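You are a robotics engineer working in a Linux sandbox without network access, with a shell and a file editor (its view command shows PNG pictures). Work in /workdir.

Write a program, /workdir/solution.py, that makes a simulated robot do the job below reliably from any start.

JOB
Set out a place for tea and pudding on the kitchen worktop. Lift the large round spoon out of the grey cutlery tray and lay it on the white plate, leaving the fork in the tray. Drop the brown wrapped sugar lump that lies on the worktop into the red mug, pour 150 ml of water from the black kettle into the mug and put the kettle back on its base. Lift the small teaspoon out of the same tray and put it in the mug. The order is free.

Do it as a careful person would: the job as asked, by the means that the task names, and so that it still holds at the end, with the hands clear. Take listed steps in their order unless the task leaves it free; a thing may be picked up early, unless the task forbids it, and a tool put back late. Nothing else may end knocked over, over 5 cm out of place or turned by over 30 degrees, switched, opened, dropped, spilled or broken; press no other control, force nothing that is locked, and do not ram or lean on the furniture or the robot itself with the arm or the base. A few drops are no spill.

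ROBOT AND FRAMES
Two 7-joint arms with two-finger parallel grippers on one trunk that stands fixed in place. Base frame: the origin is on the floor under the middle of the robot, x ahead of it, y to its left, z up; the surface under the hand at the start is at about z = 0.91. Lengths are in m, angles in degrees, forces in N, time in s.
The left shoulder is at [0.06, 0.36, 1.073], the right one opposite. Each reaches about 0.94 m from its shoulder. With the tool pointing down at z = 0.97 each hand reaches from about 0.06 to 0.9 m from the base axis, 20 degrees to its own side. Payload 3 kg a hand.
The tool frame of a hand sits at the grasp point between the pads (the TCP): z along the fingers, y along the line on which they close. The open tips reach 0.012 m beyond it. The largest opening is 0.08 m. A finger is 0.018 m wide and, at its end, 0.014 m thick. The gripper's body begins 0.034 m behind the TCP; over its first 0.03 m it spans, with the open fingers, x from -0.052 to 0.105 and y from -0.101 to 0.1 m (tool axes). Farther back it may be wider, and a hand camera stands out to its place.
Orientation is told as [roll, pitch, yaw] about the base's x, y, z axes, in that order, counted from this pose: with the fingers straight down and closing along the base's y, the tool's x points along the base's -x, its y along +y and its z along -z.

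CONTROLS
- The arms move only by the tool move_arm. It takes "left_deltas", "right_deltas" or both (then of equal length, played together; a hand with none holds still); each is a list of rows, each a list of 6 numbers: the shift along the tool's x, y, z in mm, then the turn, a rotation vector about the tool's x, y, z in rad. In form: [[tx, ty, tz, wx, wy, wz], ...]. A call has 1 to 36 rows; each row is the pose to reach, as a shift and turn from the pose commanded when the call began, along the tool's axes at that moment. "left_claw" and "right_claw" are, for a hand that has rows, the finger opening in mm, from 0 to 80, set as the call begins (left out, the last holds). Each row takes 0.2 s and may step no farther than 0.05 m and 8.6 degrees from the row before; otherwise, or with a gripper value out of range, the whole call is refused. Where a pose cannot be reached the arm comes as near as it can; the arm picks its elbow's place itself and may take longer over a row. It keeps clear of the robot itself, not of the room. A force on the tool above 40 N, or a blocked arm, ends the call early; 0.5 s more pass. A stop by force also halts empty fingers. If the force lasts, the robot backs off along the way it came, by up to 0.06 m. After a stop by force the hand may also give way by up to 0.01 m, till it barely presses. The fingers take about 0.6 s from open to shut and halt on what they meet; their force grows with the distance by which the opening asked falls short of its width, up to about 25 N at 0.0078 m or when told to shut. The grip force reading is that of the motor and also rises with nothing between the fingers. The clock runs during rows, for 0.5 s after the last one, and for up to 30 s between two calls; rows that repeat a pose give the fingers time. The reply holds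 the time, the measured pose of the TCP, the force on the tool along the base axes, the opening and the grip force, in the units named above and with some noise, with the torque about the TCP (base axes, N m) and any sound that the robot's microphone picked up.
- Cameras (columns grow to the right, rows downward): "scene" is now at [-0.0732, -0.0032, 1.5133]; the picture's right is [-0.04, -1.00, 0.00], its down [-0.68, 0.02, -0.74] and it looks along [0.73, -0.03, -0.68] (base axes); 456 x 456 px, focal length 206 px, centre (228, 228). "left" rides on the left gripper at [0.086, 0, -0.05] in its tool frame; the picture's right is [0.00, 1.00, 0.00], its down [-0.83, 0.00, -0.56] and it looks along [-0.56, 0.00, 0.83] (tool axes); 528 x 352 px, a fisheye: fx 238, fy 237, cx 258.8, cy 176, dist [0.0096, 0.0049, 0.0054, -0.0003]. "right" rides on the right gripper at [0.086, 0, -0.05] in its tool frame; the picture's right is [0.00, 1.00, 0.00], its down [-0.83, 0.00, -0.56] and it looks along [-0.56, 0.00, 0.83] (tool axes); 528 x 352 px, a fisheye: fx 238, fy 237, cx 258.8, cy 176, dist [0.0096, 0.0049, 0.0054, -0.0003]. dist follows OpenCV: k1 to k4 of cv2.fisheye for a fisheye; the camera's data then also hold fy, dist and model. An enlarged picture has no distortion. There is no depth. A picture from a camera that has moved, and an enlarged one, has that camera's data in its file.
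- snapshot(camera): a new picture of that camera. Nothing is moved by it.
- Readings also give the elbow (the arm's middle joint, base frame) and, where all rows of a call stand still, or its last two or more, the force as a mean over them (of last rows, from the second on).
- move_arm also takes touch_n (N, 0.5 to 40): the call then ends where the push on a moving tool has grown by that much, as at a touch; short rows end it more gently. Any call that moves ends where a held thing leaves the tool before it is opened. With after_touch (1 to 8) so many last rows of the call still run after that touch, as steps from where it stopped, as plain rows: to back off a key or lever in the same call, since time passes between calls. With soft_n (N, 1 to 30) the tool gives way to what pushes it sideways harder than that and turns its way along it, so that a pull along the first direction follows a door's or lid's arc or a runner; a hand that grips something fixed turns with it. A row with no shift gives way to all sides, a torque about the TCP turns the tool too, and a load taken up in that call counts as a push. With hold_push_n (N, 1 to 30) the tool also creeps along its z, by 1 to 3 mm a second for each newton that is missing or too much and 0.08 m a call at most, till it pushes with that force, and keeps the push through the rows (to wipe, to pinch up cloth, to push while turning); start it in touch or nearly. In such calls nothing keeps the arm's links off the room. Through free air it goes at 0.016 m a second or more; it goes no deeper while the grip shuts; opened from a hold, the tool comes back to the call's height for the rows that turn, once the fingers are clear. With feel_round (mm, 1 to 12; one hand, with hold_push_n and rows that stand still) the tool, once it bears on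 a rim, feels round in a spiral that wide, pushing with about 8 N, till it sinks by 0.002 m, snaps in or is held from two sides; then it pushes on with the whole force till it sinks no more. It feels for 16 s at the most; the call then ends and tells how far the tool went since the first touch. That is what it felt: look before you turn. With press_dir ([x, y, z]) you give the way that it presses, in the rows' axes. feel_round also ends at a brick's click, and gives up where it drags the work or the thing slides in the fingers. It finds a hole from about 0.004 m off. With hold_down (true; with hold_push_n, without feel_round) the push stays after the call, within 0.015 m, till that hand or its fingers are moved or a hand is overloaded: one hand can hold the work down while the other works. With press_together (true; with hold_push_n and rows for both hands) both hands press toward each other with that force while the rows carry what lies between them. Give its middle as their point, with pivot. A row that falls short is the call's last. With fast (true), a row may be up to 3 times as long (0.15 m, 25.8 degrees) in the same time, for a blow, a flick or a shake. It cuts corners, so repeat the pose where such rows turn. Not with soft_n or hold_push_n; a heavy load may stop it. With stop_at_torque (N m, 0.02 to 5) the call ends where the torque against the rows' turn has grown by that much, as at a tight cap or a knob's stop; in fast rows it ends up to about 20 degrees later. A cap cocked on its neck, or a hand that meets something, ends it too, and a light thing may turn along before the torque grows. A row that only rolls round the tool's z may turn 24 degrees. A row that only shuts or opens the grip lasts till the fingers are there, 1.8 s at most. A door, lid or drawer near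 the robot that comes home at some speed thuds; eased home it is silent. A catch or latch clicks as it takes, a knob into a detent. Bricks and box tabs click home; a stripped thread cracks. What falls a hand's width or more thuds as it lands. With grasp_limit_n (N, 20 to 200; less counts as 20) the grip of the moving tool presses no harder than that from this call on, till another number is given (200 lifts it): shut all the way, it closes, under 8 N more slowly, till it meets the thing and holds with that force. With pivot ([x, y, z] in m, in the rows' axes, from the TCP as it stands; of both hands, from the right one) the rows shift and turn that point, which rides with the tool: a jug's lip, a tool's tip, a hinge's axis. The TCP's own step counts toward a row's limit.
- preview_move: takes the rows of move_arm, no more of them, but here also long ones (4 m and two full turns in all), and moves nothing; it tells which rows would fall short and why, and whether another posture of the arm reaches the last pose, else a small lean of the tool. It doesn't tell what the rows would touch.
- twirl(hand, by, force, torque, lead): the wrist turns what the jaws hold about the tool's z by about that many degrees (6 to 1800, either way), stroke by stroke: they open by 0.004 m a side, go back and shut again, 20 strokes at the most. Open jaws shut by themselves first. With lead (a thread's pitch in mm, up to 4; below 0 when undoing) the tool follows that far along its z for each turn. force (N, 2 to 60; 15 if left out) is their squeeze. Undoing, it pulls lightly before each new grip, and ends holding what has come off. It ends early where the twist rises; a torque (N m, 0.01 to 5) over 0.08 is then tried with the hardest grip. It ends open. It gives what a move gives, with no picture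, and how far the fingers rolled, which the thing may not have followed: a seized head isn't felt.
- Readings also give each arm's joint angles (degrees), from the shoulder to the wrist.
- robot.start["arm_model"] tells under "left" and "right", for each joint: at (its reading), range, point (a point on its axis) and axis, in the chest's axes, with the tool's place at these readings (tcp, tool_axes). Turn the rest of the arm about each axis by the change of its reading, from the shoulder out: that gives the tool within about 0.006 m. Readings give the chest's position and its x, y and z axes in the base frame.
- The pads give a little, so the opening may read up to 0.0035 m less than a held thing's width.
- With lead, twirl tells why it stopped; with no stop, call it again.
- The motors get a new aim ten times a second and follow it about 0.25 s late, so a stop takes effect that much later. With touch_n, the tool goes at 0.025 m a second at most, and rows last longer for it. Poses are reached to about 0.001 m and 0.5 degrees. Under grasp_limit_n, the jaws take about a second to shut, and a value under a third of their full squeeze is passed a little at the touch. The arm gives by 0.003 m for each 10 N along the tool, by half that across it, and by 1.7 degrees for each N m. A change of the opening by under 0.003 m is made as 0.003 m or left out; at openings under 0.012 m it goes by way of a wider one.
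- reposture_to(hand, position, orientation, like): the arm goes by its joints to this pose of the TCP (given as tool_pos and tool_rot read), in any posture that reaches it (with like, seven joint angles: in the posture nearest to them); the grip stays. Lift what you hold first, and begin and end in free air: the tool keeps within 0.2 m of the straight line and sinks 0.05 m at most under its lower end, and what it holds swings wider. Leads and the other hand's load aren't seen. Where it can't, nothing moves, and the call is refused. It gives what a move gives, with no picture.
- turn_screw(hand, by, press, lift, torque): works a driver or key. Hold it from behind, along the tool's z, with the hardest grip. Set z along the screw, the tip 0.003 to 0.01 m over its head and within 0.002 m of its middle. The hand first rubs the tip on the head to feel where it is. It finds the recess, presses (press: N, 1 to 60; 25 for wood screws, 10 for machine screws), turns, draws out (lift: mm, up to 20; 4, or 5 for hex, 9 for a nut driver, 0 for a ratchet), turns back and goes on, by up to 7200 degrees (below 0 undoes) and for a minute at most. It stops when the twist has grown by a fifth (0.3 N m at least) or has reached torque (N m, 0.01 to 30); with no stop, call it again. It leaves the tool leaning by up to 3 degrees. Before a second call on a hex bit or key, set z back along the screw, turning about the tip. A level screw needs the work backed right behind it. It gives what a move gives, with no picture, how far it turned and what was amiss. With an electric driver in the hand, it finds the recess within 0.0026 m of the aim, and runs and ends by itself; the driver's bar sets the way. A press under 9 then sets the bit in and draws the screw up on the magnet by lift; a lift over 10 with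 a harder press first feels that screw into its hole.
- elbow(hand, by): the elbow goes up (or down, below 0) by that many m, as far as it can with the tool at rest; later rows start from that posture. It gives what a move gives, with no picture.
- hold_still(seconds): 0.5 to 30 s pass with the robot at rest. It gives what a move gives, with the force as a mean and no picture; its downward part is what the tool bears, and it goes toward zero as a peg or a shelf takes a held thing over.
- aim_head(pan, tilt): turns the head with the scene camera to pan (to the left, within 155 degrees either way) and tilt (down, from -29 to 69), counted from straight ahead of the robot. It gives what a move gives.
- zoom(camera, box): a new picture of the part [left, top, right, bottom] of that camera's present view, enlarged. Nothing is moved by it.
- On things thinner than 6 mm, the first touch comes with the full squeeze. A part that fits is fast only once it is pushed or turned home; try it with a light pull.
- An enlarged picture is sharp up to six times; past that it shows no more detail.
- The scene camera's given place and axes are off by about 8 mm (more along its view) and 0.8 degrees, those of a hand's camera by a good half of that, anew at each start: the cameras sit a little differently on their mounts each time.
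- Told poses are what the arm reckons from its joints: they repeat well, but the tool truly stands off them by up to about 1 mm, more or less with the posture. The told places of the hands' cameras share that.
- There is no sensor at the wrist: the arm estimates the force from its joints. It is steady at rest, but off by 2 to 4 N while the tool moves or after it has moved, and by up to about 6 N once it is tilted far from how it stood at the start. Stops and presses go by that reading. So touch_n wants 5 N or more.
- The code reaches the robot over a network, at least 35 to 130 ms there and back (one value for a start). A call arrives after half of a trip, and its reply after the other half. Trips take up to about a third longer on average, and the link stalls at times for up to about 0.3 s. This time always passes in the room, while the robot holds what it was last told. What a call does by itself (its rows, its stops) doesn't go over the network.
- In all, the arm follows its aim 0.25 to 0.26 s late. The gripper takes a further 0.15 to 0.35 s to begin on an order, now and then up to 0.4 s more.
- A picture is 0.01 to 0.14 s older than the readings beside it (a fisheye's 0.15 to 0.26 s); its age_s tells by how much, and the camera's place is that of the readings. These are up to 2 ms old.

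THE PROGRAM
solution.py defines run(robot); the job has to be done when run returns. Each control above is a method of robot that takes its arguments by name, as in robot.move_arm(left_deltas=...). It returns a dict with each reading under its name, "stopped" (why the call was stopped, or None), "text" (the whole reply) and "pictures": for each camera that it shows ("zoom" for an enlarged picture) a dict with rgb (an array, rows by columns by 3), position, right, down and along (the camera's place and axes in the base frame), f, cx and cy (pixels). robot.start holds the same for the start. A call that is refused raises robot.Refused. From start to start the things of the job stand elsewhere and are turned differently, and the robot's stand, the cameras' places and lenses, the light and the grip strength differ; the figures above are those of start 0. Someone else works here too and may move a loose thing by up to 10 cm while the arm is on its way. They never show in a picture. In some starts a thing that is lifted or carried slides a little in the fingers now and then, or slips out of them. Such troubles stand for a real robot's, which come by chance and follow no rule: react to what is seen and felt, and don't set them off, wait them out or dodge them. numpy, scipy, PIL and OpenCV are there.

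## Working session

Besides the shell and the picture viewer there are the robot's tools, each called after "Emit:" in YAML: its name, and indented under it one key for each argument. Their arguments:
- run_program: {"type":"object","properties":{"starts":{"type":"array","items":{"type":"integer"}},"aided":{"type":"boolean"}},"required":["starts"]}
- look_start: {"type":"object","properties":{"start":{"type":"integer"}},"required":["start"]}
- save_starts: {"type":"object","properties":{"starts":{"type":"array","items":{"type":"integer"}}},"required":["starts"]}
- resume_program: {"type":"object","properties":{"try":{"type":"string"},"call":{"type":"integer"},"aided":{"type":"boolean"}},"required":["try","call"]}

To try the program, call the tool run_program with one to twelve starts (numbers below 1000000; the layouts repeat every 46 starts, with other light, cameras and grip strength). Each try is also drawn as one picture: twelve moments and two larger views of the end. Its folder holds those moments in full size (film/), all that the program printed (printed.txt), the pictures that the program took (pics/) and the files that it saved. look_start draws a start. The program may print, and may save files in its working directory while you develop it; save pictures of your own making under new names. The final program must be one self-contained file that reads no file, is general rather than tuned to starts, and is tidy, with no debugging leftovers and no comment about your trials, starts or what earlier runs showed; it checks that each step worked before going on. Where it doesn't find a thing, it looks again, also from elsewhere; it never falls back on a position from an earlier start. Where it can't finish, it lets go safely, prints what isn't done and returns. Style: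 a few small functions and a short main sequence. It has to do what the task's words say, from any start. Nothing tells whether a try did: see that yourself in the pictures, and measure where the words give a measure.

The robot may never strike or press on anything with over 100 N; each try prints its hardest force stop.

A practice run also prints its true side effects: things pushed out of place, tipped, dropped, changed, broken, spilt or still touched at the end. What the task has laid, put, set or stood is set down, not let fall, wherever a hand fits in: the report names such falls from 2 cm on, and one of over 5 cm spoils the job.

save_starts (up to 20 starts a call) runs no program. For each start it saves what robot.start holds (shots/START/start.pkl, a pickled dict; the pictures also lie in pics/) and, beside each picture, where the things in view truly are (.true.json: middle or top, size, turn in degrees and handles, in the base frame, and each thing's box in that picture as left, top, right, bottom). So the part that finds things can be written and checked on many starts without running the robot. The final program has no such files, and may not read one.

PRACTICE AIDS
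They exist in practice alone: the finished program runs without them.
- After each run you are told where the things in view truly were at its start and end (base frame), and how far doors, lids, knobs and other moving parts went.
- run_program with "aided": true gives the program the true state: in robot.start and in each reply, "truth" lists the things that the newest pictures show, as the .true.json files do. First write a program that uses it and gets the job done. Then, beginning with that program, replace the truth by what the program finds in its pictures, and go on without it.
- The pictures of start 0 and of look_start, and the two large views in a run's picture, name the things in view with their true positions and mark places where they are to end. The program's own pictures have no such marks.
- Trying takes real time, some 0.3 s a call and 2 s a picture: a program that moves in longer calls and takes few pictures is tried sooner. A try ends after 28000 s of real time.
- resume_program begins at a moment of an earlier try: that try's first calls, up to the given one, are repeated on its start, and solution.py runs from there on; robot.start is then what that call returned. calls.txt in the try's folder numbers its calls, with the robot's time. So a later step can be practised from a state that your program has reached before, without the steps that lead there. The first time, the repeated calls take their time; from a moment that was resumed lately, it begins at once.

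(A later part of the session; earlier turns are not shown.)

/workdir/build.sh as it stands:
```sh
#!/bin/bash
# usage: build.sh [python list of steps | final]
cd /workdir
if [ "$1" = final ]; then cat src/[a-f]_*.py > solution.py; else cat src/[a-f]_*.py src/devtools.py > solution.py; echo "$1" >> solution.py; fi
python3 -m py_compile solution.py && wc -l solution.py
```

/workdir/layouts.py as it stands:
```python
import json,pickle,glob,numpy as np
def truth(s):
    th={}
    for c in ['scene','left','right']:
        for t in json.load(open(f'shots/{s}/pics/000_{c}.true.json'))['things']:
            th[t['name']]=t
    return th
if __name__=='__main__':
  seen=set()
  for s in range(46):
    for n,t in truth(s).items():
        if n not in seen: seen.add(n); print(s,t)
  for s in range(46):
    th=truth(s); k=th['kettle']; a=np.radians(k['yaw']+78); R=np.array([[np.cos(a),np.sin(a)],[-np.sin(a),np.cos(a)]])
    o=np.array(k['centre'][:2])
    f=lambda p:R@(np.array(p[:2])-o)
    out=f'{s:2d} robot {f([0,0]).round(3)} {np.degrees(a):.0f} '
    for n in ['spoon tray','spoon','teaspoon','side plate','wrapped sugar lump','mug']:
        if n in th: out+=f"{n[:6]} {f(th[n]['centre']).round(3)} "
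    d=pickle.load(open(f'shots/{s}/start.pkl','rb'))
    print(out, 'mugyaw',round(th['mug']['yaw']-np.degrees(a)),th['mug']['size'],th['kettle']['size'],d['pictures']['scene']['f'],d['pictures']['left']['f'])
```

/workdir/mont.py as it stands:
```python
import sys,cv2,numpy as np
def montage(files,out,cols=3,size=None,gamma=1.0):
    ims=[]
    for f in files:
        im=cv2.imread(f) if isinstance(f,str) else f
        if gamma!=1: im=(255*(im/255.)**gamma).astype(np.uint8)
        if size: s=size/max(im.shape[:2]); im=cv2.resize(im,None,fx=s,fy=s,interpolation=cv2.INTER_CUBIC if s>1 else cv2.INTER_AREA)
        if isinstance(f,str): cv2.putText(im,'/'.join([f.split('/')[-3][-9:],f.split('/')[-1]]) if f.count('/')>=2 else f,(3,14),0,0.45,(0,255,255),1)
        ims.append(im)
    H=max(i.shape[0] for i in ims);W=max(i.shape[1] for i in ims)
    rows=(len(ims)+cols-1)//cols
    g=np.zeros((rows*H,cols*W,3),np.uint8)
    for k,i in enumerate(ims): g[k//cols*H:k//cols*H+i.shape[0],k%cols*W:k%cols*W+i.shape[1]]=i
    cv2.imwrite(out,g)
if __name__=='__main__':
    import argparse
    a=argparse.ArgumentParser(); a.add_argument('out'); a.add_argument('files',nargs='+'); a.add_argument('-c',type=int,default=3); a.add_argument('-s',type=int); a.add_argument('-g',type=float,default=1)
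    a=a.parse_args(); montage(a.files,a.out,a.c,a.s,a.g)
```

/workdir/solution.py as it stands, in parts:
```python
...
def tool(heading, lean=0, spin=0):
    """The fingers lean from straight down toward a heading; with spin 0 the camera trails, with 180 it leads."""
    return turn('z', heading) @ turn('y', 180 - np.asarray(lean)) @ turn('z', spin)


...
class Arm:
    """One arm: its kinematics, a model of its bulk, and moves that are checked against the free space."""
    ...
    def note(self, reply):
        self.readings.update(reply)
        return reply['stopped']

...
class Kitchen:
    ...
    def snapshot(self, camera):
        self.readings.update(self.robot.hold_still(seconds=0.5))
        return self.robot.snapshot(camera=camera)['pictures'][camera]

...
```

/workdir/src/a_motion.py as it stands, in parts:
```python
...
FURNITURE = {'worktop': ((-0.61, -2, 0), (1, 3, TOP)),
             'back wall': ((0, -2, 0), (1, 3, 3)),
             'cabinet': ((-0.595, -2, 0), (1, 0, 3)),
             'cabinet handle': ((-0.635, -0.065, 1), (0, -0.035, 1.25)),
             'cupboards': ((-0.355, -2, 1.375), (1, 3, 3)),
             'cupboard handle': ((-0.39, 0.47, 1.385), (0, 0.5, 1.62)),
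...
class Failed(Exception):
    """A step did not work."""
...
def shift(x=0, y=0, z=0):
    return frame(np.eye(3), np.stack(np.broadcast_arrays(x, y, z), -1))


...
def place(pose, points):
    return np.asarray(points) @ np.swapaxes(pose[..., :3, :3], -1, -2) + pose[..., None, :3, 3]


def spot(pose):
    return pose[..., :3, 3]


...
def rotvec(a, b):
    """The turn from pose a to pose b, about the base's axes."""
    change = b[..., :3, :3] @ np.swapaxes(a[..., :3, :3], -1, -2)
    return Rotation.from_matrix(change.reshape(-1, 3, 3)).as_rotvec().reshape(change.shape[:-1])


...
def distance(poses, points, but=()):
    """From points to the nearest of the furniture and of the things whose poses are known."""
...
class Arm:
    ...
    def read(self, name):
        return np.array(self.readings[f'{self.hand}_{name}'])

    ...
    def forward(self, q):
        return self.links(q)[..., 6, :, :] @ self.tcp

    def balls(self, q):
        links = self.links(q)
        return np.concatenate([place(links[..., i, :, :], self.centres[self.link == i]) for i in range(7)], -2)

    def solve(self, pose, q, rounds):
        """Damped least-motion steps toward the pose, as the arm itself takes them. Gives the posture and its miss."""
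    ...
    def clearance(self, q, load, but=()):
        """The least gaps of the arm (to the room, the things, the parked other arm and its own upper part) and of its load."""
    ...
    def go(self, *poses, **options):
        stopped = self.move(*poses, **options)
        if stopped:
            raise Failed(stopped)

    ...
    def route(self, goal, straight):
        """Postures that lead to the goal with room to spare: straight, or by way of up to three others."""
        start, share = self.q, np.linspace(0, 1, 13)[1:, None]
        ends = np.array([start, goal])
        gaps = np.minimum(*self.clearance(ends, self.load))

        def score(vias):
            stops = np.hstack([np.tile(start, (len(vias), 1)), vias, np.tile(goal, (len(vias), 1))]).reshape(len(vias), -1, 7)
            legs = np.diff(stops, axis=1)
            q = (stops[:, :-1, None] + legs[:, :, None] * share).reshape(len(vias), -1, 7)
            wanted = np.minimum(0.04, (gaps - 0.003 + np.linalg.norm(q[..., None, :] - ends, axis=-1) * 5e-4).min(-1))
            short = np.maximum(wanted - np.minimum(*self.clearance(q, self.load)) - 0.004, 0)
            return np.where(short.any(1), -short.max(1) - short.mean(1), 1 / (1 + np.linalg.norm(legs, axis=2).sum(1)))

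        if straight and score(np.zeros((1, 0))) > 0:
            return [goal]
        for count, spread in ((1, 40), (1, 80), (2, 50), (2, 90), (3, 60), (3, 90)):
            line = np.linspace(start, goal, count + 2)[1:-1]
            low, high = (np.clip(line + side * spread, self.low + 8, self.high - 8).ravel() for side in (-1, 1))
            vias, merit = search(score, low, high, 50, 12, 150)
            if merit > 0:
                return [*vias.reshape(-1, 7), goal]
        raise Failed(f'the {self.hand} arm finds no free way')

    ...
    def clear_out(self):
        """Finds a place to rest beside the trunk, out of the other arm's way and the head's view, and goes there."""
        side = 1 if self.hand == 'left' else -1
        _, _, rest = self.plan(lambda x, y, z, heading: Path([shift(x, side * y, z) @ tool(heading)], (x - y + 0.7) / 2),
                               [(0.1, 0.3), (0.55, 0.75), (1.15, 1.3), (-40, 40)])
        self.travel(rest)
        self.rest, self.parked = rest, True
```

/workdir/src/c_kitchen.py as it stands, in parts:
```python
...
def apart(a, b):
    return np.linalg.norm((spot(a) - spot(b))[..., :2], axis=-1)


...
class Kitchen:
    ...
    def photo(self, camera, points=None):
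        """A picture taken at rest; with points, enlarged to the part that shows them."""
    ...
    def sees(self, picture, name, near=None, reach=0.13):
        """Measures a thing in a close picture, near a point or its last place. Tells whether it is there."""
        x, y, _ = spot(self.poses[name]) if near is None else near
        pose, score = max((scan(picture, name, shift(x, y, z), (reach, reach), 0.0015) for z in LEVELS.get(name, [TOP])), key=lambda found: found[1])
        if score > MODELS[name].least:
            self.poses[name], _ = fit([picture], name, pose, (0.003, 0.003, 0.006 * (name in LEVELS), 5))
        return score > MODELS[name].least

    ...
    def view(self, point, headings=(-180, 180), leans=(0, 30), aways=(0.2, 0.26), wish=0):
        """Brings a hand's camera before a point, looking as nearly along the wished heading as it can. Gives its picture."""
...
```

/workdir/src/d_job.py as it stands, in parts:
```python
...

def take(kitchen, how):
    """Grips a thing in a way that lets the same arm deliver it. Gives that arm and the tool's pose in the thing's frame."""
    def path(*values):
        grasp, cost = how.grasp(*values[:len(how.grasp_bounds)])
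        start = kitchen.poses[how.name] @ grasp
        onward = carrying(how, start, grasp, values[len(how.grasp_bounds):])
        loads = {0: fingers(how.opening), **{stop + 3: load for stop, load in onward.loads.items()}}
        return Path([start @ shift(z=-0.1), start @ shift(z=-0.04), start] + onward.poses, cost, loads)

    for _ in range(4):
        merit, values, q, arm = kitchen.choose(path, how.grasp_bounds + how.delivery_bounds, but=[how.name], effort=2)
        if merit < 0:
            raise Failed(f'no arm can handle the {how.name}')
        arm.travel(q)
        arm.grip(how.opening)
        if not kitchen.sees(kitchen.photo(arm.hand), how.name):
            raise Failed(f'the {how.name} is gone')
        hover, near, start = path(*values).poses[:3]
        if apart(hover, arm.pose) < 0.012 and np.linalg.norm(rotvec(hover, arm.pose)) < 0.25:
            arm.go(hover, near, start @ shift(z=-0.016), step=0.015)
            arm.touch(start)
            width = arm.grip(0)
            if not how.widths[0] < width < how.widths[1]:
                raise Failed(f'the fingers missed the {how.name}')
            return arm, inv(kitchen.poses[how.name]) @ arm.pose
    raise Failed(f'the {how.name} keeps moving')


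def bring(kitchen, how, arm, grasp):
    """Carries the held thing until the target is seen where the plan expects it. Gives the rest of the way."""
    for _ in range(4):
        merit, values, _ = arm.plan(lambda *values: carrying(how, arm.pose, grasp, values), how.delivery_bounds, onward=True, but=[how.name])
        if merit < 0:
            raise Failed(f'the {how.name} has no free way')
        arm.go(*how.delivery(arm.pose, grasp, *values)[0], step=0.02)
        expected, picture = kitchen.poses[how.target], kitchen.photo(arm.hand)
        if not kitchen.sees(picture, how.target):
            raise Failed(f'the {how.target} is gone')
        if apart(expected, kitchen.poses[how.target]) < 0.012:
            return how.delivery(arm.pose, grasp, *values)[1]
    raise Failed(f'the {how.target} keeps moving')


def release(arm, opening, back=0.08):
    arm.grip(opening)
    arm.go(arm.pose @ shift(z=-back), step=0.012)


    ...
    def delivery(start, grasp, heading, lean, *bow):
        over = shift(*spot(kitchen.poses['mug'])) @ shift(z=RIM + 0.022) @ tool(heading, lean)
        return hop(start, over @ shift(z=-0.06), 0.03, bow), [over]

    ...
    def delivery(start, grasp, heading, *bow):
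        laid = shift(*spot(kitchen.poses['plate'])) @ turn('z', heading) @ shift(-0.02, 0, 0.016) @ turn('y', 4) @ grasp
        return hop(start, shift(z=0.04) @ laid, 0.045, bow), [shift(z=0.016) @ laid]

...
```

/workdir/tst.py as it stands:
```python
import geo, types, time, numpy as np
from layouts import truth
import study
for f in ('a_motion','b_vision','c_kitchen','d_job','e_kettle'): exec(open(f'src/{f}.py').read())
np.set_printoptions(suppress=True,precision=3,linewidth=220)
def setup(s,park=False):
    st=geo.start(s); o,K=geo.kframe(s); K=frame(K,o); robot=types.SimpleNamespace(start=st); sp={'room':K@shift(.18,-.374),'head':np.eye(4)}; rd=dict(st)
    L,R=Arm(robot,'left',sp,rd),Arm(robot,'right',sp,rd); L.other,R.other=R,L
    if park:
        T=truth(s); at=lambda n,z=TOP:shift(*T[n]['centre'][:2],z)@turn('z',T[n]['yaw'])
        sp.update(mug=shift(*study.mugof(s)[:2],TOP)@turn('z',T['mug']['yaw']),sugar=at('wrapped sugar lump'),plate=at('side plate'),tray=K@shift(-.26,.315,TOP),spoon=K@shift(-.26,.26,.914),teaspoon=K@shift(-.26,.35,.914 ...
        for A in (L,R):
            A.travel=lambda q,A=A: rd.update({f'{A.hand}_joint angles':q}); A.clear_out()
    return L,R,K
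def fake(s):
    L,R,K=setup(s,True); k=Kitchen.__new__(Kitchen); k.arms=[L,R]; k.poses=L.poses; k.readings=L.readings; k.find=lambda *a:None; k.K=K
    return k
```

```bash
cd /workdir; ls runs/020_start12 runs/020_start12/film; python3 - <<'E'
from tst import *
L,R,K=setup(12)
print(L.q,L.pose,L.clearance(L.q,L.load), spot(inv(L.poses['room'])@L.pose))
b=L.balls(L.q); d=distance(L.poses,b)-L.radii
for i in np.argsort(d)[:6]: print(L.link[i],place(inv(L.poses['room']),[b[i]])[0],L.radii[i],d[i])
for s in range(46):
    L,R,K=setup(s); print(s,[round(float(A.clearance(A.q,A.load)[0]),3) for A in (L,R)],end=' ')
E
python3 mont.py mine/m.png $(ls runs/020_start12/film/*.png | sed -n '1p;4p;7p;9p;12p;13p') -c 3 -s 600
```

```text
runs/020_start12:
calls.txt
film
film.png
pics
printed.txt
solution.py

runs/020_start12/film:
00_0s.png
01_0s.png
02_0s.png
03_5s.png
04_5s.png
05_5s.png
06_5s.png
07_5s.png
08_5s.png
09_5s.png
10_5s.png
11_5s.png
[36.9 -8.6  6.6 90.1  1.  98.5 43.6] [[-1.     0.     0.     0.41 ]
 [ 0.     1.     0.     0.017]
 [-0.     0.    -1.     1.329]
 [ 0.     0.     0.     1.   ]] (np.float64(-0.006802305315783623), np.float64(0.05050942985218104)) [-0.43   0.526  1.329]
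5 [-0.429  0.526  1.566] 0.054 -0.006802305315783623
5 [-0.429  0.526  1.511] 0.054 -0.0067475472556444566
6 [-0.43   0.526  1.459] 0.048 -0.0006763726452468574
6 [-0.394  0.526  1.384] 0.024 0.0023690000206237904
6 [-0.43   0.489  1.414] 0.029 0.010542665050157576
6 [-0.43   0.451  1.414] 0.029 0.01483189379255052
0 [0.134, 0.069] 1 [0.023, 0.046] 2 [0.147, 0.105] 3 [0.097, 0.081] 4 [0.04, 0.069] 5 [0.046, 0.088] 6 [0.109, 0.106] 7 [0.144, 0.064] 8 [0.086, -0.0] 9 [0.002, 0.06] 10 [0.118, 0.061] 11 [0.103, 0.052] 12 [-0.007, 0.067] 13 [0.113, 0.084] 14 [-0.001, 0.078] 15 [0.087, 0.117] 16 [0.118, 0.062] 17 [0.112, 0.132] 18 [0.093, 0.051] 19 [0.144, 0.024] 20 [0.001, 0.045] 21 [0.047, 0.063] 22 [0.097, 0.105] 23 [0.151, 0.067] 24 [0.089, 0.097] 25 [0.069, 0.038] 26 [0.125, 0.02] 27 [0.032, 0.073] 28 [0.138, 0.138] 29 [0.087, 0.019] 30 [0.054, 0.064] 31 [0.015, 0.07] 32 [0.092, 0.035] 33 [0.079, 0.052] 34 [0.004, 0.116] 35 [0.089, 0.062] 36 [0.136, 0.103] 37 [0.138, 0.075] 38 [0.083, 0.029] 39 [0.142, 0.069] 40 [0.054, 0.046] 41 [0.115, 0.032] 42 [0.064, 0.099] 43 [0.09, 0.09] 44 [0.143, 0.028] 45 [0.082, 0.154] 
```

View /workdir/mine/m.png

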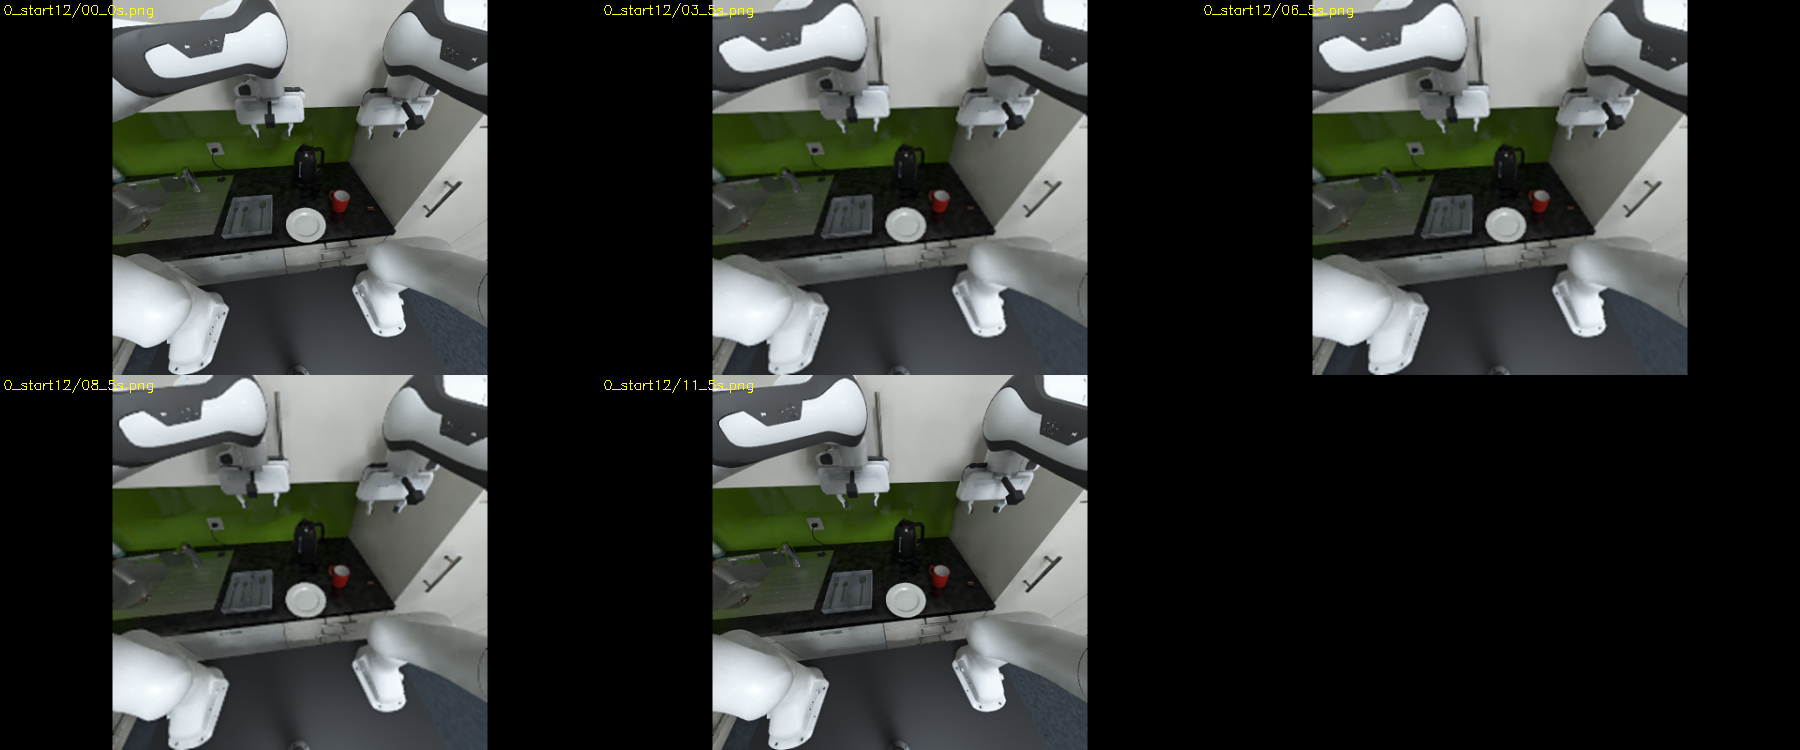

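```bash
cd /workdir; cat runs/020_start12/calls.txt; python3 - <<'E'
from tst import *
for rep in range(3):
    L,R,K=setup(12); goal=[]
    L.travel=lambda q:goal.append(q); q0=L.q; L.clear_out()
    way=L.route(goal[0],True); print(q0,way)
    qs=np.linspace(q0,way[0],41); print(L.clearance(qs,L.load)[0]); print(spot(L.forward(qs[:12:2])))
E
```

```text
1 5.3 s reposture_to
[36.9 -8.6  6.6 90.1  1.  98.5 43.6] [array([  6.228, -43.463,   0.082,  93.572,   6.972,  96.812,   8.333]), array([-22.257, -44.209, -39.603, 118.898, -26.611,  97.12 , -24.882])]
[-0.007 -0.001  0.006  0.008  0.007  0.007  0.007  0.009  0.009  0.01   0.01   0.011  0.012  0.014  0.015  0.017  0.019  0.022  0.024  0.027  0.03   0.033  0.037  0.04   0.044  0.048  0.053  0.057  0.062  0.067  0.072
  0.078  0.083  0.089  0.095  0.101  0.107  0.114  0.12   0.127  0.134]
[[0.41  0.017 1.329]
 [0.414 0.033 1.342]
 [0.417 0.048 1.355]
 [0.419 0.064 1.368]
 [0.421 0.08  1.381]
 [0.421 0.095 1.394]]
[36.9 -8.6  6.6 90.1  1.  98.5 43.6] [array([  1.703, -40.347,  10.493,  96.025,   0.684,  97.16 ,  -0.909]), array([-63.925, -32.868, -15.538, 130.851,  -8.461,  81.148, -66.084])]
[-0.007 -0.002  0.004  0.01   0.01   0.01   0.011  0.011  0.011  0.011  0.012  0.012  0.013  0.015  0.016  0.017  0.019  0.021  0.023  0.025  0.027  0.03   0.033  0.036  0.039  0.042  0.045  0.048  0.052  0.056  0.059
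  0.063  0.067  0.071  0.076  0.08   0.084  0.089  0.094  0.098  0.103]
[[0.41  0.017 1.329]
 [0.414 0.031 1.34 ]
 [0.416 0.045 1.351]
 [0.418 0.059 1.361]
 [0.419 0.073 1.372]
 [0.419 0.086 1.382]]
[36.9 -8.6  6.6 90.1  1.  98.5 43.6] [array([  2.427, -44.038,   6.268,  97.157,   4.801, 100.869,  10.533]), array([-62.042, -32.022, -16.708, 126.766,  -8.814,  84.224, -35.425])]
[-0.007 -0.001  0.006  0.009  0.009  0.009  0.01   0.011  0.013  0.014  0.015  0.017  0.018  0.02   0.022  0.024  0.026  0.029  0.031  0.034  0.037  0.041  0.044  0.048  0.052  0.056  0.06   0.064  0.069  0.073  0.078
  0.083  0.088  0.093  0.098  0.104  0.109  0.115  0.121  0.126  0.125]
[[0.41  0.017 1.329]
 [0.413 0.033 1.341]
 [0.415 0.048 1.352]
 [0.416 0.064 1.363]
 [0.416 0.079 1.374]
 [0.415 0.094 1.385]]
```

```bash
cd /workdir; python3 - <<'E'
from tst import *
for s in range(46):
    L,R,K=setup(s)
    for A in (L,R):
        g=A.clearance(A.q,A.load)[0]
        q=A.solve(shift(*(A.poses['room'][:3,0]*-.07))@A.pose,A.q,10)[0]; g2=A.clearance(q,A.load)[0]
        if min(g,g2)<.035:
            b=A.balls(A.q); who=min(list(FURNITURE)+['head'],key=lambda n:(distance(A.poses,b,[m for m in list(FURNITURE)+['head'] if m!=n])-A.radii)[3:].min())
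            print(s,A.hand,round(g,3),round(g2,3),who,round((distance(A.poses,b)-A.radii)[3:].min(),3),spot(A.pose),spot(A.other.pose))
E
```

```text
1 left 0.023 0.091 cupboards 0.023 [0.458 0.159 1.29 ] [ 0.435 -0.213  1.266]
8 right -0.0 0.063 cupboards -0.0 [ 0.581 -0.242  1.24 ] [0.494 0.188 1.241]
9 left 0.002 0.068 cupboards 0.002 [ 0.479 -0.079  1.234] [ 0.333 -0.495  1.257]
12 left -0.007 0.054 cupboard handle -0.007 [0.41  0.017 1.329] [ 0.348 -0.338  1.333]
14 left -0.001 0.069 cupboards -0.001 [0.532 0.151 1.244] [ 0.425 -0.327  1.3  ]
19 right 0.024 0.049 cupboards 0.024 [ 0.608 -0.256  1.259] [0.461 0.151 1.28 ]
20 left 0.001 0.06 cupboard handle 0.001 [0.615 0.184 1.26 ] [ 0.437 -0.21   1.285]
26 right 0.02 0.02 cabinet 0.02 [ 0.526 -0.285  1.253] [0.5   0.218 1.337]
27 left 0.032 0.102 cupboards 0.032 [0.449 0.183 1.281] [ 0.408 -0.262  1.259]
29 right 0.019 0.019 cabinet 0.019 [ 0.487 -0.337  1.253] [0.494 0.158 1.275]
31 left 0.015 0.085 cupboards 0.015 [0.41  0.004 1.343] [ 0.315 -0.434  1.317]
32 right 0.035 0.035 cabinet 0.035 [ 0.465 -0.32   1.262] [0.472 0.112 1.325]
34 left 0.004 0.074 cupboards 0.004 [0.627 0.283 1.25 ] [ 0.508 -0.139  1.327]
38 right 0.029 0.029 cabinet 0.029 [ 0.486 -0.326  1.278] [0.492 0.154 1.319]
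41 right 0.032 0.032 cabinet 0.032 [ 0.574 -0.223  1.234] [0.511 0.293 1.299]
44 right 0.028 0.029 cabinet 0.028 [ 0.518 -0.226  1.302] [0.488 0.277 1.27 ]
```

```bash
cd /workdir; python3 - <<'E'
s=open('src/a_motion.py').read()
s=s.replace("start, share = self.q, np.linspace(0, 1, 13)[1:, None]","start, share = self.q, np.sin(np.linspace(0, np.pi / 2, 16))[1:, None] ** 2")
s=s.replace("axis=-1) * 5e-4).min(-1))","axis=-1) * 8e-4).min(-1))")
s=s.replace('''        """Finds a place to rest beside the trunk, out of the other arm's way and the head's view, and goes there."""
''','''        """Draws back from the cupboards, and goes to rest beside the trunk, out of the other arm's way and the head's view."""
        self.go(shift(*self.poses['room'][:3, :2] @ (-0.07, 0.025)) @ self.pose, step=0.02)
''')
open('src/a_motion.py','w').write(s)
s=open('tst.py').read()
s=s.replace("A.travel=lambda q,A=A:","A.go=lambda *a,**o:None; A.travel=lambda q,A=A:")
open('tst.py','w').write(s)
s=open('src/d_job.py').read()
old=s[s.index("        arm.go(*how.delivery(arm.pose, grasp, *values)[0], step=0.02)"):s.index("def release")]
new='''        arm.go(*how.delivery(arm.pose, grasp, *values)[0], step=0.02)
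        if how.target is None or stays(kitchen, kitchen.photo(arm.hand), how.target):
            return how.delivery(arm.pose, grasp, *values)[1]
    raise Failed(f'the {how.target} keeps moving')


'''
s=s.replace(old,new)
s=s.replace('''def take(kitchen, how):''','''def stays(kitchen, picture, name):
    """Measures a thing anew, and tells whether it is about where it was."""
    before = kitchen.poses[name]
    if not kitchen.sees(picture, name):
        raise Failed(f'the {name} is gone')
    return apart(before, kitchen.poses[name]) < 0.012


def take(kitchen, how):''')
old=s[s.index("        if not kitchen.sees(kitchen.photo(arm.hand), how.name):"):s.index("            arm.go(hover, near, start")]
new='''        there = stays(kitchen, kitchen.photo(arm.hand), how.name)
        hover, near, start = path(*values).poses[:3]
        if there and np.linalg.norm(rotvec(hover, arm.pose)) < 0.25:
'''
s=s.replace(old,new)
open('src/d_job.py','w').write(s)
E
./build.sh 'STEPS=[drop_sugar,lay_spoon,stand_teaspoon]'
```

```text
1125 solution.py
```

Emit:
run_program:
  starts: [0,12]
  aided: true

```text
start 0: the program crashed; ended at 42 s after 17 calls; force stops 1, the hardest at 40 N; side effects: drinks cupboard door is still touched; picture: runs/021_start0/film.png
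truly, at the start (base frame, m): spoon middle [0.6, 0.225, 0.917], turned 0.0 degrees; side plate middle [0.606, 0.036, 0.921], turned 86.0 degrees; wrapped sugar lump middle [0.443, -0.183, 0.916], turned 79.0 degrees; mug middle [0.684, -0.275, 0.956], turned 120.0 degrees; kettle middle [0.866, -0.064, 1.03], turned -78.0 degrees; teaspoon middle [0.6, 0.315, 0.917], turned 0.0 degrees; spoon tray middle [0.6, 0.28, 0.925], turned 90.0 degrees
truly, at the end (base frame, m): spoon middle [0.6, 0.225, 0.917], turned 0.0 degrees; side plate middle [0.606, 0.036, 0.921], turned 86.0 degrees; wrapped sugar lump middle [0.443, -0.183, 0.916], turned 79.0 degrees; mug middle [0.684, -0.275, 0.956], turned 120.0 degrees; kettle middle [0.866, -0.064, 1.03], turned -78.0 degrees; teaspoon middle [0.6, 0.315, 0.917], turned 0.0 degrees
truly, parts that move: kettle switch turns from 0 (shut) to 14 (open) degrees: 0 at the start, 0 to 0 on the way, 0 at the end; kettle lid turns from 0 (shut) to 82 (open) degrees: -0 at the start, -0 to -0 on the way, -0 at the end; cutlery drawer slides from 0 (shut) to 420 (open) mm: 0 at the start, 0 to 0 on the way, 0 at the end; portion drawer slides from 0 (shut) to 420 (open) mm: 0 at the start, 0 to 0 on the way, 0 at the end
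posture_to stopped (right hand): the force on the tool passed its limit at 40 N (the readings are from after the stop); the commanded pose is now the measured on
move_mug: stopped (right hand): the force on the tool passed its limit at 40 N (the readings are from after the stop); the commanded pose is now the measured one
[17 42] REFUSED move_arm 99.39999999999999 is not a number from 0 to 80 
Traceback (most recent call last):
  File "solution.py", line 1035, in attempt
    kitchen.survey()
    ~~~~~~~~~~~~~~^^
  File "solution.py", line 1100, in f
    t=time.time(); r=old(*a,**o); after(r,time.time()-t,*a,**o); return r
                     ~~~^^^^^^^^
  File "solution.py", line 585, in survey
    arm.park()
    ~~~~~~~~^^
  File "solution.py", line 340, in park
    self.travel(self.rest)
    ~~~~~~~~~~~^^^^^^^^^^^
  File "solution.py", line 332, in travel
    raise Failed(stopped)
<run_path>.Failed: stopped (right hand): the force on the tool passed its limit at 40 N (the readings are from after the stop); the commanded pose is now the measured one

During handling of the above exception, another exception occurred:

Traceback (most recent call last):
  File "solution.py", line 1051, in run
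    attempt(kitchen, move_mug, handy)
    ~~~~~~~^^^^^^^^^^^^^^^^^^^^^^^^^^
  File "solution.py", line 1040, in attempt
    let_go(kitchen)
    ~~~~~~^^^^^^^^^
  File "solution.py", line 1027, in let_go
    arm.grip(max(30, 1000 * arm.read('width') + 20))
    ~~~~~~~~^^^^^^^^^^^^^^^^^^^^^^^^^^^^^^^^^^^^^^^^
  File "solution.py", line 1100, in f
    t=time.time(); r=old(*a,**o); after(r,time.time()-t,*a,**o); return r
                     ~~~^^^^^^^^
  File "solution.py", line 291, in grip
    self.note(self.robot.move_arm(**{f'{self.hand}_deltas': [[0] * 6] * 3, f'{self.hand}_claw': float(opening)}))
              ~~~~~~~~~~~~~~~~~~~^^^^^^^^^^^^^^^^^^^^^^^^^^^^^^^^^^^^^^^^^^^^^^^^^^^^^^^^^^^^^^^^^^^^^^^^^^^^^^^
  File "solution.py", line 1078, in f
    try: r=getattr(s.r,n)(**a)
           ~~~~~~~~~~~~~~^^^^^
Refused: 99.39999999999999 is not a number from 0 to 80

start 12: the program crashed; ended at 102 s after 25 calls; force stops 0; side effects: none; picture: runs/021_start12/film.png
truly, at the start (base frame, m): spoon middle [0.4, 0.125, 0.917], turned 0.0 degrees; side plate middle [0.311, -0.089, 0.921], turned -8.0 degrees; wrapped sugar lump middle [0.371, -0.448, 0.916], turned 84.0 degrees; mug middle [0.418, -0.273, 0.956], turned 32.0 degrees; kettle middle [0.666, -0.164, 1.03], turned -78.0 degrees; teaspoon middle [0.4, 0.215, 0.917], turned 0.0 degrees; kettle lid middle [0.661, -0.139, 1.136], turned to -0.0 degrees (shut 0.0, open 82.0); spoon tray middle [0.4, 0.18, 0.925], turned 90.0 degrees
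truly, at the end (base frame, m): spoon middle [0.4, 0.125, 0.917], turned 0.0 degrees; side plate middle [0.311, -0.089, 0.921], turned -8.0 degrees; wrapped sugar lump middle [0.371, -0.448, 0.916], turned 84.0 degrees; mug middle [0.418, -0.273, 0.956], turned 32.0 degrees; kettle middle [0.666, -0.164, 1.03], turned -78.0 degrees; teaspoon middle [0.4, 0.215, 0.917], turned 0.0 degrees; kettle switch middle [0.58, -0.207, 0.948], turned to 0.0 degrees (shut 0.0, open 14.0); cutlery drawer middle [0.448, -0.24, 0.797], slid to 0.0 (shut 0.0, open 0.42); kettle lid middle [0.661, -0.139, 1.136], turned to -0.0 degrees (shut 0.0, open 82.0); kettle base middle [0.66, -0.135, 0.921], turned -78.0 degrees; portion drawer middle [0.443, -0.24, 0.673], slid to 0.0 (shut 0.0, open 0.42)
truly, parts that move: kettle lid turns from 0 (shut) to 82 (open) degrees: -0 at the start, -0 to -0 on the way, -0 at the end; kettle switch turns from 0 (shut) to 14 (open) degrees: 0 at the start, 0 to 0 on the way, 0 at the end; cutlery drawer slides from 0 (shut) to 420 (open) mm: 0 at the start, 0 to 0 on the way, 0 at the end; portion drawer slides from 0 (shut) to 420 (open) mm: 0 at the start, 0 to 0 on the way, 0 at the end
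 stopped (right hand): the arm was blocked (upper arm on something outside); the commanded pose is now the measured one
[15 42] choose view right 1.573 [-123.81, 0.0, 177.19, 0.2] 0s
[24 79] sees mug True [0.47] err [0.9 1.  0. ] rot [  -0.    -0.  -166.9]
move_mug: the right arm finds no free way
[25 79] REFUSED move_arm 100.0 is not a number from 0 to 80 
Traceback (most recent call last):
  File "solution.py", line 1035, in attempt
    kitchen.survey()
    ~~~~~~~~~~~~~~^^
  File "solution.py", line 1100, in f
    t=time.time(); r=old(*a,**o); after(r,time.time()-t,*a,**o); return r
                     ~~~^^^^^^^^
  File "solution.py", line 585, in survey
    arm.park()
    ~~~~~~~~^^
  File "solution.py", line 340, in park
    self.travel(self.rest)
    ~~~~~~~~~~~^^^^^^^^^^^
  File "solution.py", line 325, in travel
    for stop in self.route(goal, attempt == 0):
                ~~~~~~~~~~^^^^^^^^^^^^^^^^^^^^
  File "solution.py", line 317, in route
    raise Failed(f'the {self.hand} arm finds no free way')
<run_path>.Failed: the right arm finds no free way

During handling of the above exception, another exception occurred:

Traceback (most recent call last):
  File "solution.py", line 1051, in run
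    attempt(kitchen, move_mug, handy)
    ~~~~~~~^^^^^^^^^^^^^^^^^^^^^^^^^^
  File "solution.py", line 1040, in attempt
    let_go(kitchen)
    ~~~~~~^^^^^^^^^
  File "solution.py", line 1027, in let_go
    arm.grip(max(30, 1000 * arm.read('width') + 20))
    ~~~~~~~~^^^^^^^^^^^^^^^^^^^^^^^^^^^^^^^^^^^^^^^^
  File "solution.py", line 1100, in f
    t=time.time(); r=old(*a,**o); after(r,time.time()-t,*a,**o); return r
                     ~~~^^^^^^^^
  File "solution.py", line 291, in grip
    self.note(self.robot.move_arm(**{f'{self.hand}_deltas': [[0] * 6] * 3, f'{self.hand}_claw': float(opening)}))
              ~~~~~~~~~~~~~~~~~~~^^^^^^^^^^^^^^^^^^^^^^^^^^^^^^^^^^^^^^^^^^^^^^^^^^^^^^^^^^^^^^^^^^^^^^^^^^^^^^^
  File "solution.py", line 1078, in f
    try: r=getattr(s.r,n)(**a)
           ~~~~~~~~~~~~~~^^^^^
Refused: 100.0 is not a number from 0 to 80
```

```bash
cd /workdir; for s in 0 12; do grep -v '^ ' runs/021_start$s/printed.txt | cut -c1-220 | head -12; cat runs/021_start$s/calls.txt | tr '\n' ';'; echo; done; python3 mont.py mine/m.png runs/021_start0/film/0[2-9]*.png runs/021_start12/film/0[2-9]*.png -c 4 -s 450
```

```text
[10 17] survey [0.88, 0.66, 0.73] plate [-3.4  3.6 -0. ] tray [ -4.2 -11.3  -0. ] sugar [-3.  -0.7 -0. ] mug [12.  13.3 -0. ] kettle 
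[10 17] choose view right 1.586 [150.57, 0.0, 34.46, 0.2] 0s
[14 34] sees mug True [0.53] err [-1.5  0.5  0. ] rot [0.  0.  0.7]
[16 40] STOP reposture_to stopped (right hand): the force on the tool passed its limit at 40 N (the readings are from after the stop); the commanded pose is now the measured on
move_mug: stopped (right hand): the force on the tool passed its limit at 40 N (the readings are from after the stop); the commanded pose is now the measured one
[17 42] REFUSED move_arm 99.39999999999999 is not a number from 0 to 80 
Traceback (most recent call last):
<run_path>.Failed: stopped (right hand): the force on the tool passed its limit at 40 N (the readings are from after the stop); the commanded pose is now the measured one

During handling of the above exception, another exception occurred:

Traceback (most recent call last):
1 4.8 s move_arm;2 8.1 s reposture_to;3 9.5 s move_arm;4 11.8 s reposture_to;5 14.1 s reposture_to;6 15.3 s hold_still;7 15.4 s snapshot;8 17.1 s hold_still;9 17.3 s snapshot;10 17.4 s zoom;11 30.6 s reposture_to;12 33.1 s reposture_to;13 34.3 s hold_still;14 34.4 s snapshot;15 40.0 s reposture_to;16 41.6 s reposture_to;
[2 4] REFUSED reposture_to it found no way there; nothing moved {'hand': 'left', 'position': [0.3095575421683754, 0.3863311304401505, 1.3820832079094996], 'orientation': [-2.8825275649520052, -11.058189609928496, 3.85740
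[3 4] REFUSED reposture_to it found no way there; nothing moved {'hand': 'left', 'position': [0.3169794801533836, 0.3977020785432882, 1.4597701110824297], 'orientation': [-2.7685185262739807, -26.0584978922362, 7.6811839
[13 22] survey [0.9, 0.65, 0.72] plate [-7.6 -1.2 -0. ] tray [-1.7 11.  -0. ] sugar [ 1.8  3.2 -0. ] mug [-10.   15.1  -0. ] kettle [-2.9  0.1  0.1]
[13 22] choose view right 1.586 [32.56, 0.0, -76.81, 0.26] 0s
[15 38] STOP reposture_to stopped (right hand): the arm was blocked (upper arm on something outside); the commanded pose is now the measured one
[15 42] choose view right 1.573 [-123.81, 0.0, 177.19, 0.2] 0s
[24 79] sees mug True [0.47] err [0.9 1.  0. ] rot [  -0.    -0.  -166.9]
move_mug: the right arm finds no free way
[25 79] REFUSED move_arm 100.0 is not a number from 0 to 80 
Traceback (most recent call last):
<run_path>.Failed: the right arm finds no free way

1 4.4 s move_arm;2 9.4 s reposture_to;3 11.8 s reposture_to;4 13.2 s move_arm;5 17.6 s reposture_to;6 19.9 s reposture_to;7 20.9 s hold_still;8 21.0 s snapshot;9 22.5 s hold_still;10 22.6 s snapshot;11 22.6 s zoom;12 38.4 s reposture_to;13 42.1 s reposture_to;14 65.1 s reposture_to;15 67.0 s reposture_to;16 69.2 s reposture_to;17 71.4 s reposture_to;18 73.4 s reposture_to;19 75.4 s reposture_to;20 77.6 s reposture_to;21 78.7 s hold_still;22 78.7 s snapshot;
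```

View /workdir/mine/m.png

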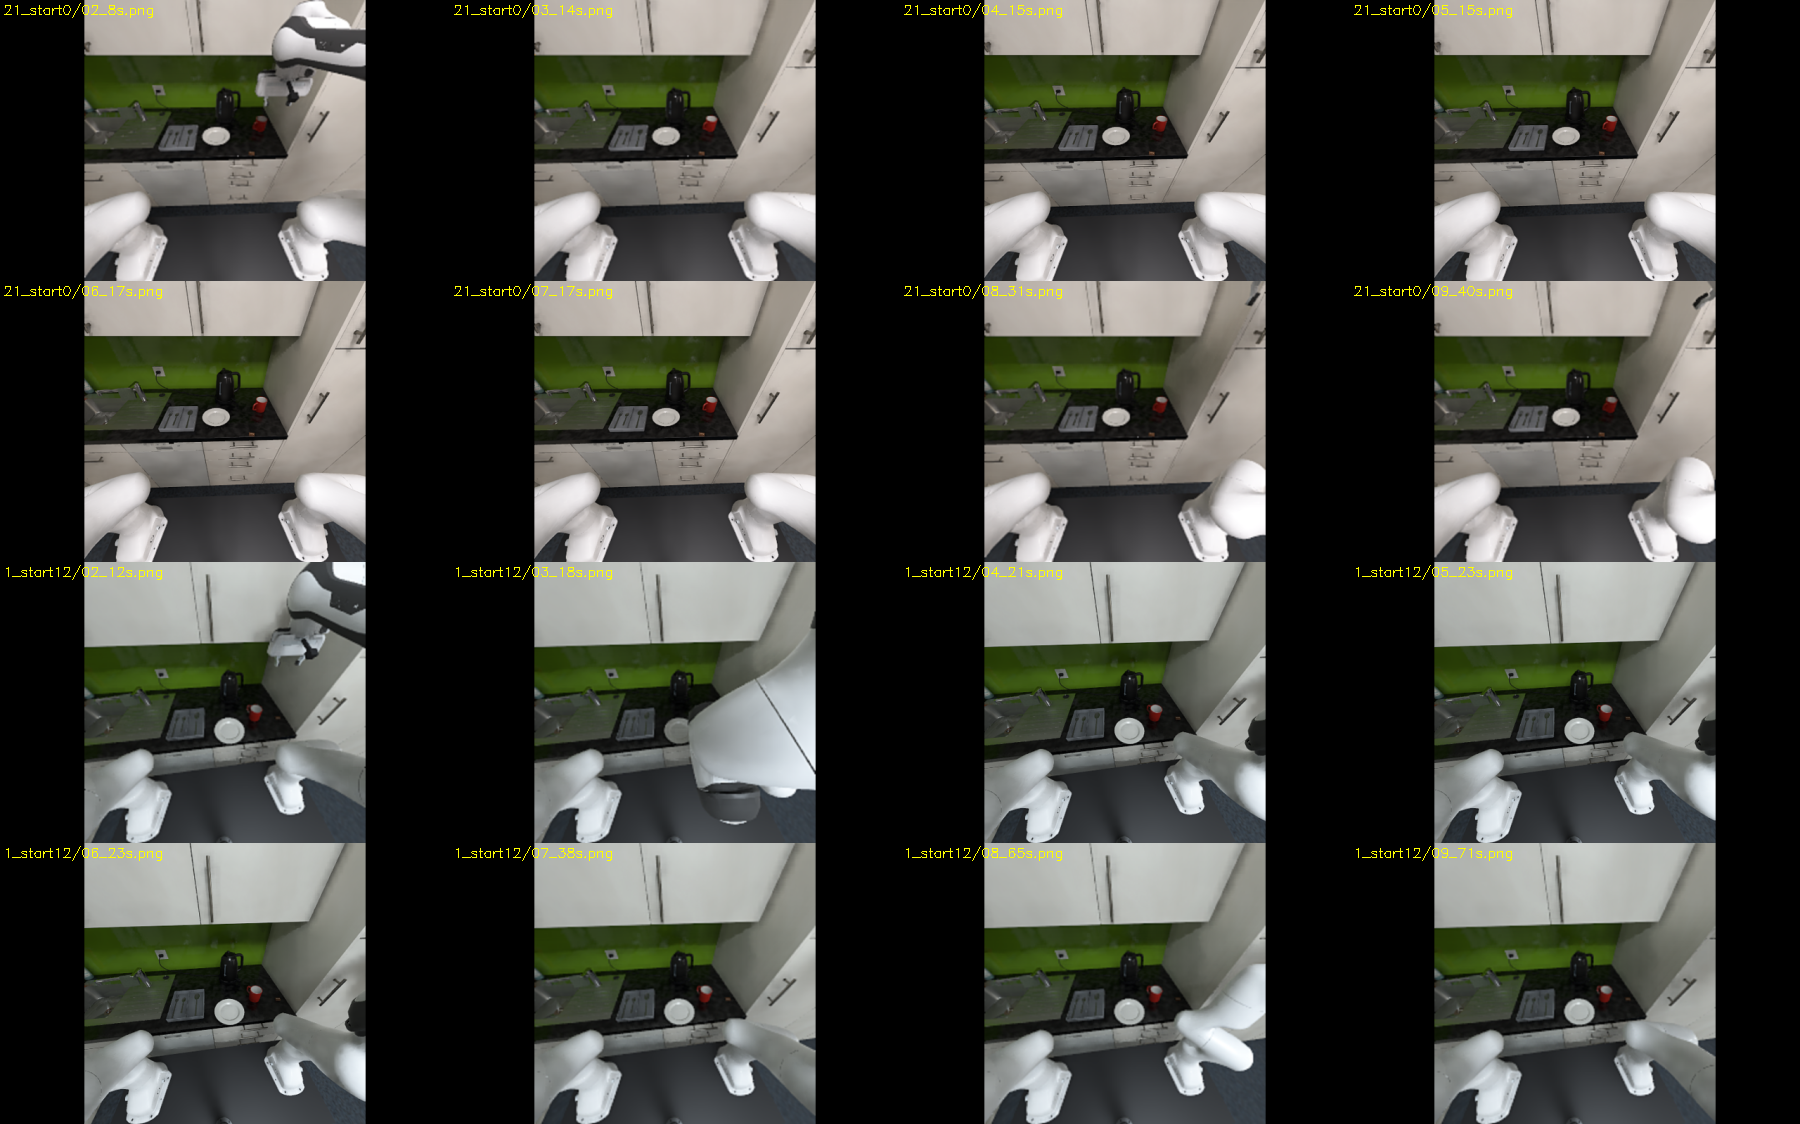

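```bash
cd /workdir; cat > src/x1.py <<'E'
def run(robot):
    rd=dict(robot.start); P={'head':np.eye(4),'room':shift(.84,-.509)}
    L,R=Arm(robot,'left',P,rd),Arm(robot,'right',P,rd); L.other,R.other=R,L
    def rep(A,q):
        q=np.array(q,float); q0=A.q; t=rd['t']
        pose = A.forward(q) @ tool(0)
        angles = Rotation.from_matrix(pose[:3, :3]).as_euler('xyz', degrees=True)
        try:
            st=A.note(robot.reposture_to(hand=A.hand, position=spot(pose).tolist(),orientation=angles.tolist(), like=q.tolist()))
            print(A.hand,'asked',q,'miss',A.q-q,'dt',round(rd['t']-t,1),'maxd',np.abs(q-q0).max().round(),st, 'poserr',(spot(A.pose)-spot(pose))*1000,flush=True)
        except robot.Refused as e: print(A.hand,'REFUSED',q0,q,e)
    L.go(shift(-.09,.06)@L.pose); R.go(shift(-.09,.03)@R.pose)
    for pan,tilt in ((-60,0),(-60,40),(50,0),(0,-10)):
        robot.aim_head(pan=pan,tilt=tilt); robot.snapshot(camera='scene')
    robot.aim_head(pan=0,tilt=45)
    q0=L.q
    for d in ([-20,-10,0,0,0,0,0],[-40,-20,0,10,0,0,0],[-40,-20,-30,10,0,0,0],[-40,-20,-30,10,40,0,-50],[-70,-20,0,10,0,0,-50],[-70,-20,30,10,0,0,-50],[-30,-40,0,10,0,0,-50],[0,-40,-40,10,0,0,-50],[0,-20,-80,10,0,0,-50],[-40,-20,0,10,0,0,0],[0,0,0,0,0,0,0]):
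        rep(L,q0+d)
    print(rd['text'])
E
cat src/[a-e]_*.py src/x1.py > solution.py; echo "np.set_printoptions(suppress=True,precision=1,linewidth=220)" >> solution.py
```

```text
(no output)
```

Emit:
run_program:
  starts: [12]
  aided: true

```text
start 12: the program ran to its end; ended at 33 s after 22 calls; force stops 0; side effects: none; picture: runs/022_start12/film.png
truly, at the start (base frame, m): spoon middle [0.4, 0.125, 0.917], turned 0.0 degrees; side plate middle [0.311, -0.089, 0.921], turned -8.0 degrees; wrapped sugar lump middle [0.371, -0.448, 0.916], turned 84.0 degrees; mug middle [0.418, -0.273, 0.956], turned 32.0 degrees; kettle middle [0.666, -0.164, 1.03], turned -78.0 degrees; teaspoon middle [0.4, 0.215, 0.917], turned 0.0 degrees; kettle lid middle [0.661, -0.139, 1.136], turned to -0.0 degrees (shut 0.0, open 82.0); spoon tray middle [0.4, 0.18, 0.925], turned 90.0 degrees
truly, at the end (base frame, m): spoon middle [0.4, 0.125, 0.917], turned 0.0 degrees; side plate middle [0.311, -0.089, 0.921], turned -8.0 degrees; wrapped sugar lump middle [0.371, -0.448, 0.916], turned 84.0 degrees; mug middle [0.418, -0.273, 0.956], turned 32.0 degrees; kettle middle [0.666, -0.164, 1.03], turned -78.0 degrees; teaspoon middle [0.4, 0.215, 0.917], turned 0.0 degrees; spoon tray middle [0.4, 0.18, 0.925], turned 90.0 degrees; kettle lid middle [0.661, -0.139, 1.136], turned to -0.0 degrees (shut 0.0, open 82.0)
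truly, parts that move: kettle lid turns from 0 (shut) to 82 (open) degrees: -0 at the start, -0 to -0 on the way, -0 at the end; tap lever turns from 0 (shut) to 28 (open) degrees: -0 at the start, -0 to -0 on the way, -0 at the end
left asked [ 17.2 -37.1   7.  107.4   3.2  99.5  44. ] miss [-0.9 -0.1  0.4  0.   0.5  0.1 -0.6] dt 10.5 maxd 20.0 None poserr [-0.4 -0.   0.2]
left asked [ -2.8 -47.1   7.  117.4   3.2  99.5  44. ] miss [-0.3  0.   0.1 -0.1  0.1  0.  -0.1] dt 1.3 maxd 19.0 None poserr [0.  0.1 0.4]
left asked [ -2.8 -47.1 -23.  117.4   3.2  99.5  44. ] miss [-1.7  0.4  0.6  0.1  1.  -0.1 -0.9] dt 1.6 maxd 30.0 None poserr [-0.4  0.2  0.2]
left asked [ -2.8 -47.1 -23.  117.4  43.2  99.5  -6. ] miss [ 0.7 -0.2 -0.2  0.  -0.4 -0.4  0.3] dt 1.9 maxd 49.0 None poserr [ 0.6 -0.3  0.3]
left asked [-32.8 -47.1   7.  117.4   3.2  99.5  -6. ] miss [-0.8  0.1  0.3 -0.1  0.4  0.1 -0.6] dt 1.7 maxd 40.0 None poserr [ 0.4 -0.3  0.2]
left asked [-32.8 -47.1  37.  117.4   3.2  99.5  -6. ] miss [ 0.3  0.1  0.   0.1 -0.2 -0.2  0.2] dt 1.6 maxd 30.0 None poserr [ 0.1 -0.5 -0.5]
left asked [  7.2 -67.1   7.  117.4   3.2  99.5  -6. ] miss [ 30.1   2.6  -3.6  -0.5 -16.8   2.3  20.7] dt 2.8 maxd 40.0 None poserr [ 0.3 -0.2 -0.7]
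left asked [ 37.2 -67.1 -33.  117.4   3.2  99.5  -6. ] miss [-11.3   6.6   1.1  -0.4   7.6   1.4  -9.2] dt 1.8 maxd 36.0 None poserr [ 0.  -0.1  0.3]
left asked [ 37.2 -47.1 -73.  117.4   3.2  99.5  -6. ] miss [-0.7  2.  -0.2 -0.1  1.3  0.2 -1.6] dt 1.9 maxd 41.0 None poserr [ 0.1  0.2 -0.5]
left asked [ -2.8 -47.1   7.  117.4   3.2  99.5  44. ] miss [-0.  -0.1  0.1  0.1 -0.1 -0.1  0. ] dt 3.0 maxd 80.0 None poserr [ 0.  -0.4 -0.3]
left asked [ 37.2 -27.1   7.  107.4   3.2  99.5  44. ] miss [-1.8 -0.3  1.3  0.2  0.6 -0.1 -0.4] dt 2.0 maxd 40.0 None poserr [-0.1  0.1 -0.3]
t: 32.8
left_tool_pos: [0.3202, 0.0772, 1.3291]
left_tool_rot: [0.0, -0.2, 0.2]
left_contact_force: [-0.8, 1.2, 0.8]
left_wrist_torque: [-0.1, -0.18, -0.08]
left_width: 0.08
left_gripper_force: 0.2
left_joint angles: [35.4, -27.4, 8.3, 107.6, 3.8, 99.4, 43.6]
left_elbow: [-0.0059, 0.3919, 1.3909]
right_tool_pos: [0.2584, -0.3084, 1.3322]
right_tool_rot: [0.0, 0.0, 0.0]
right_contact_force: [1.3, 2.4, 0.4]
right_wrist_torque: [-0.28, 0.16, -0.16]
right_width: 0.08
right_gripper_force: 0.1
right_joint angles: [2.0, -55.3, 4.9, 123.4, 4.3, 111.7, 6.3]
right_elbow: [-0.1528, -0.36, 1.321]
chest position: [-0.0, -0.0, 1.0731]
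chest axes: [[1.0, -0.0001, 0.0], [0.0001, 1.0, -0.0001], [0.0, 0.0001, 1.0]]
head pan, tilt: [0.0, 44.9]
```

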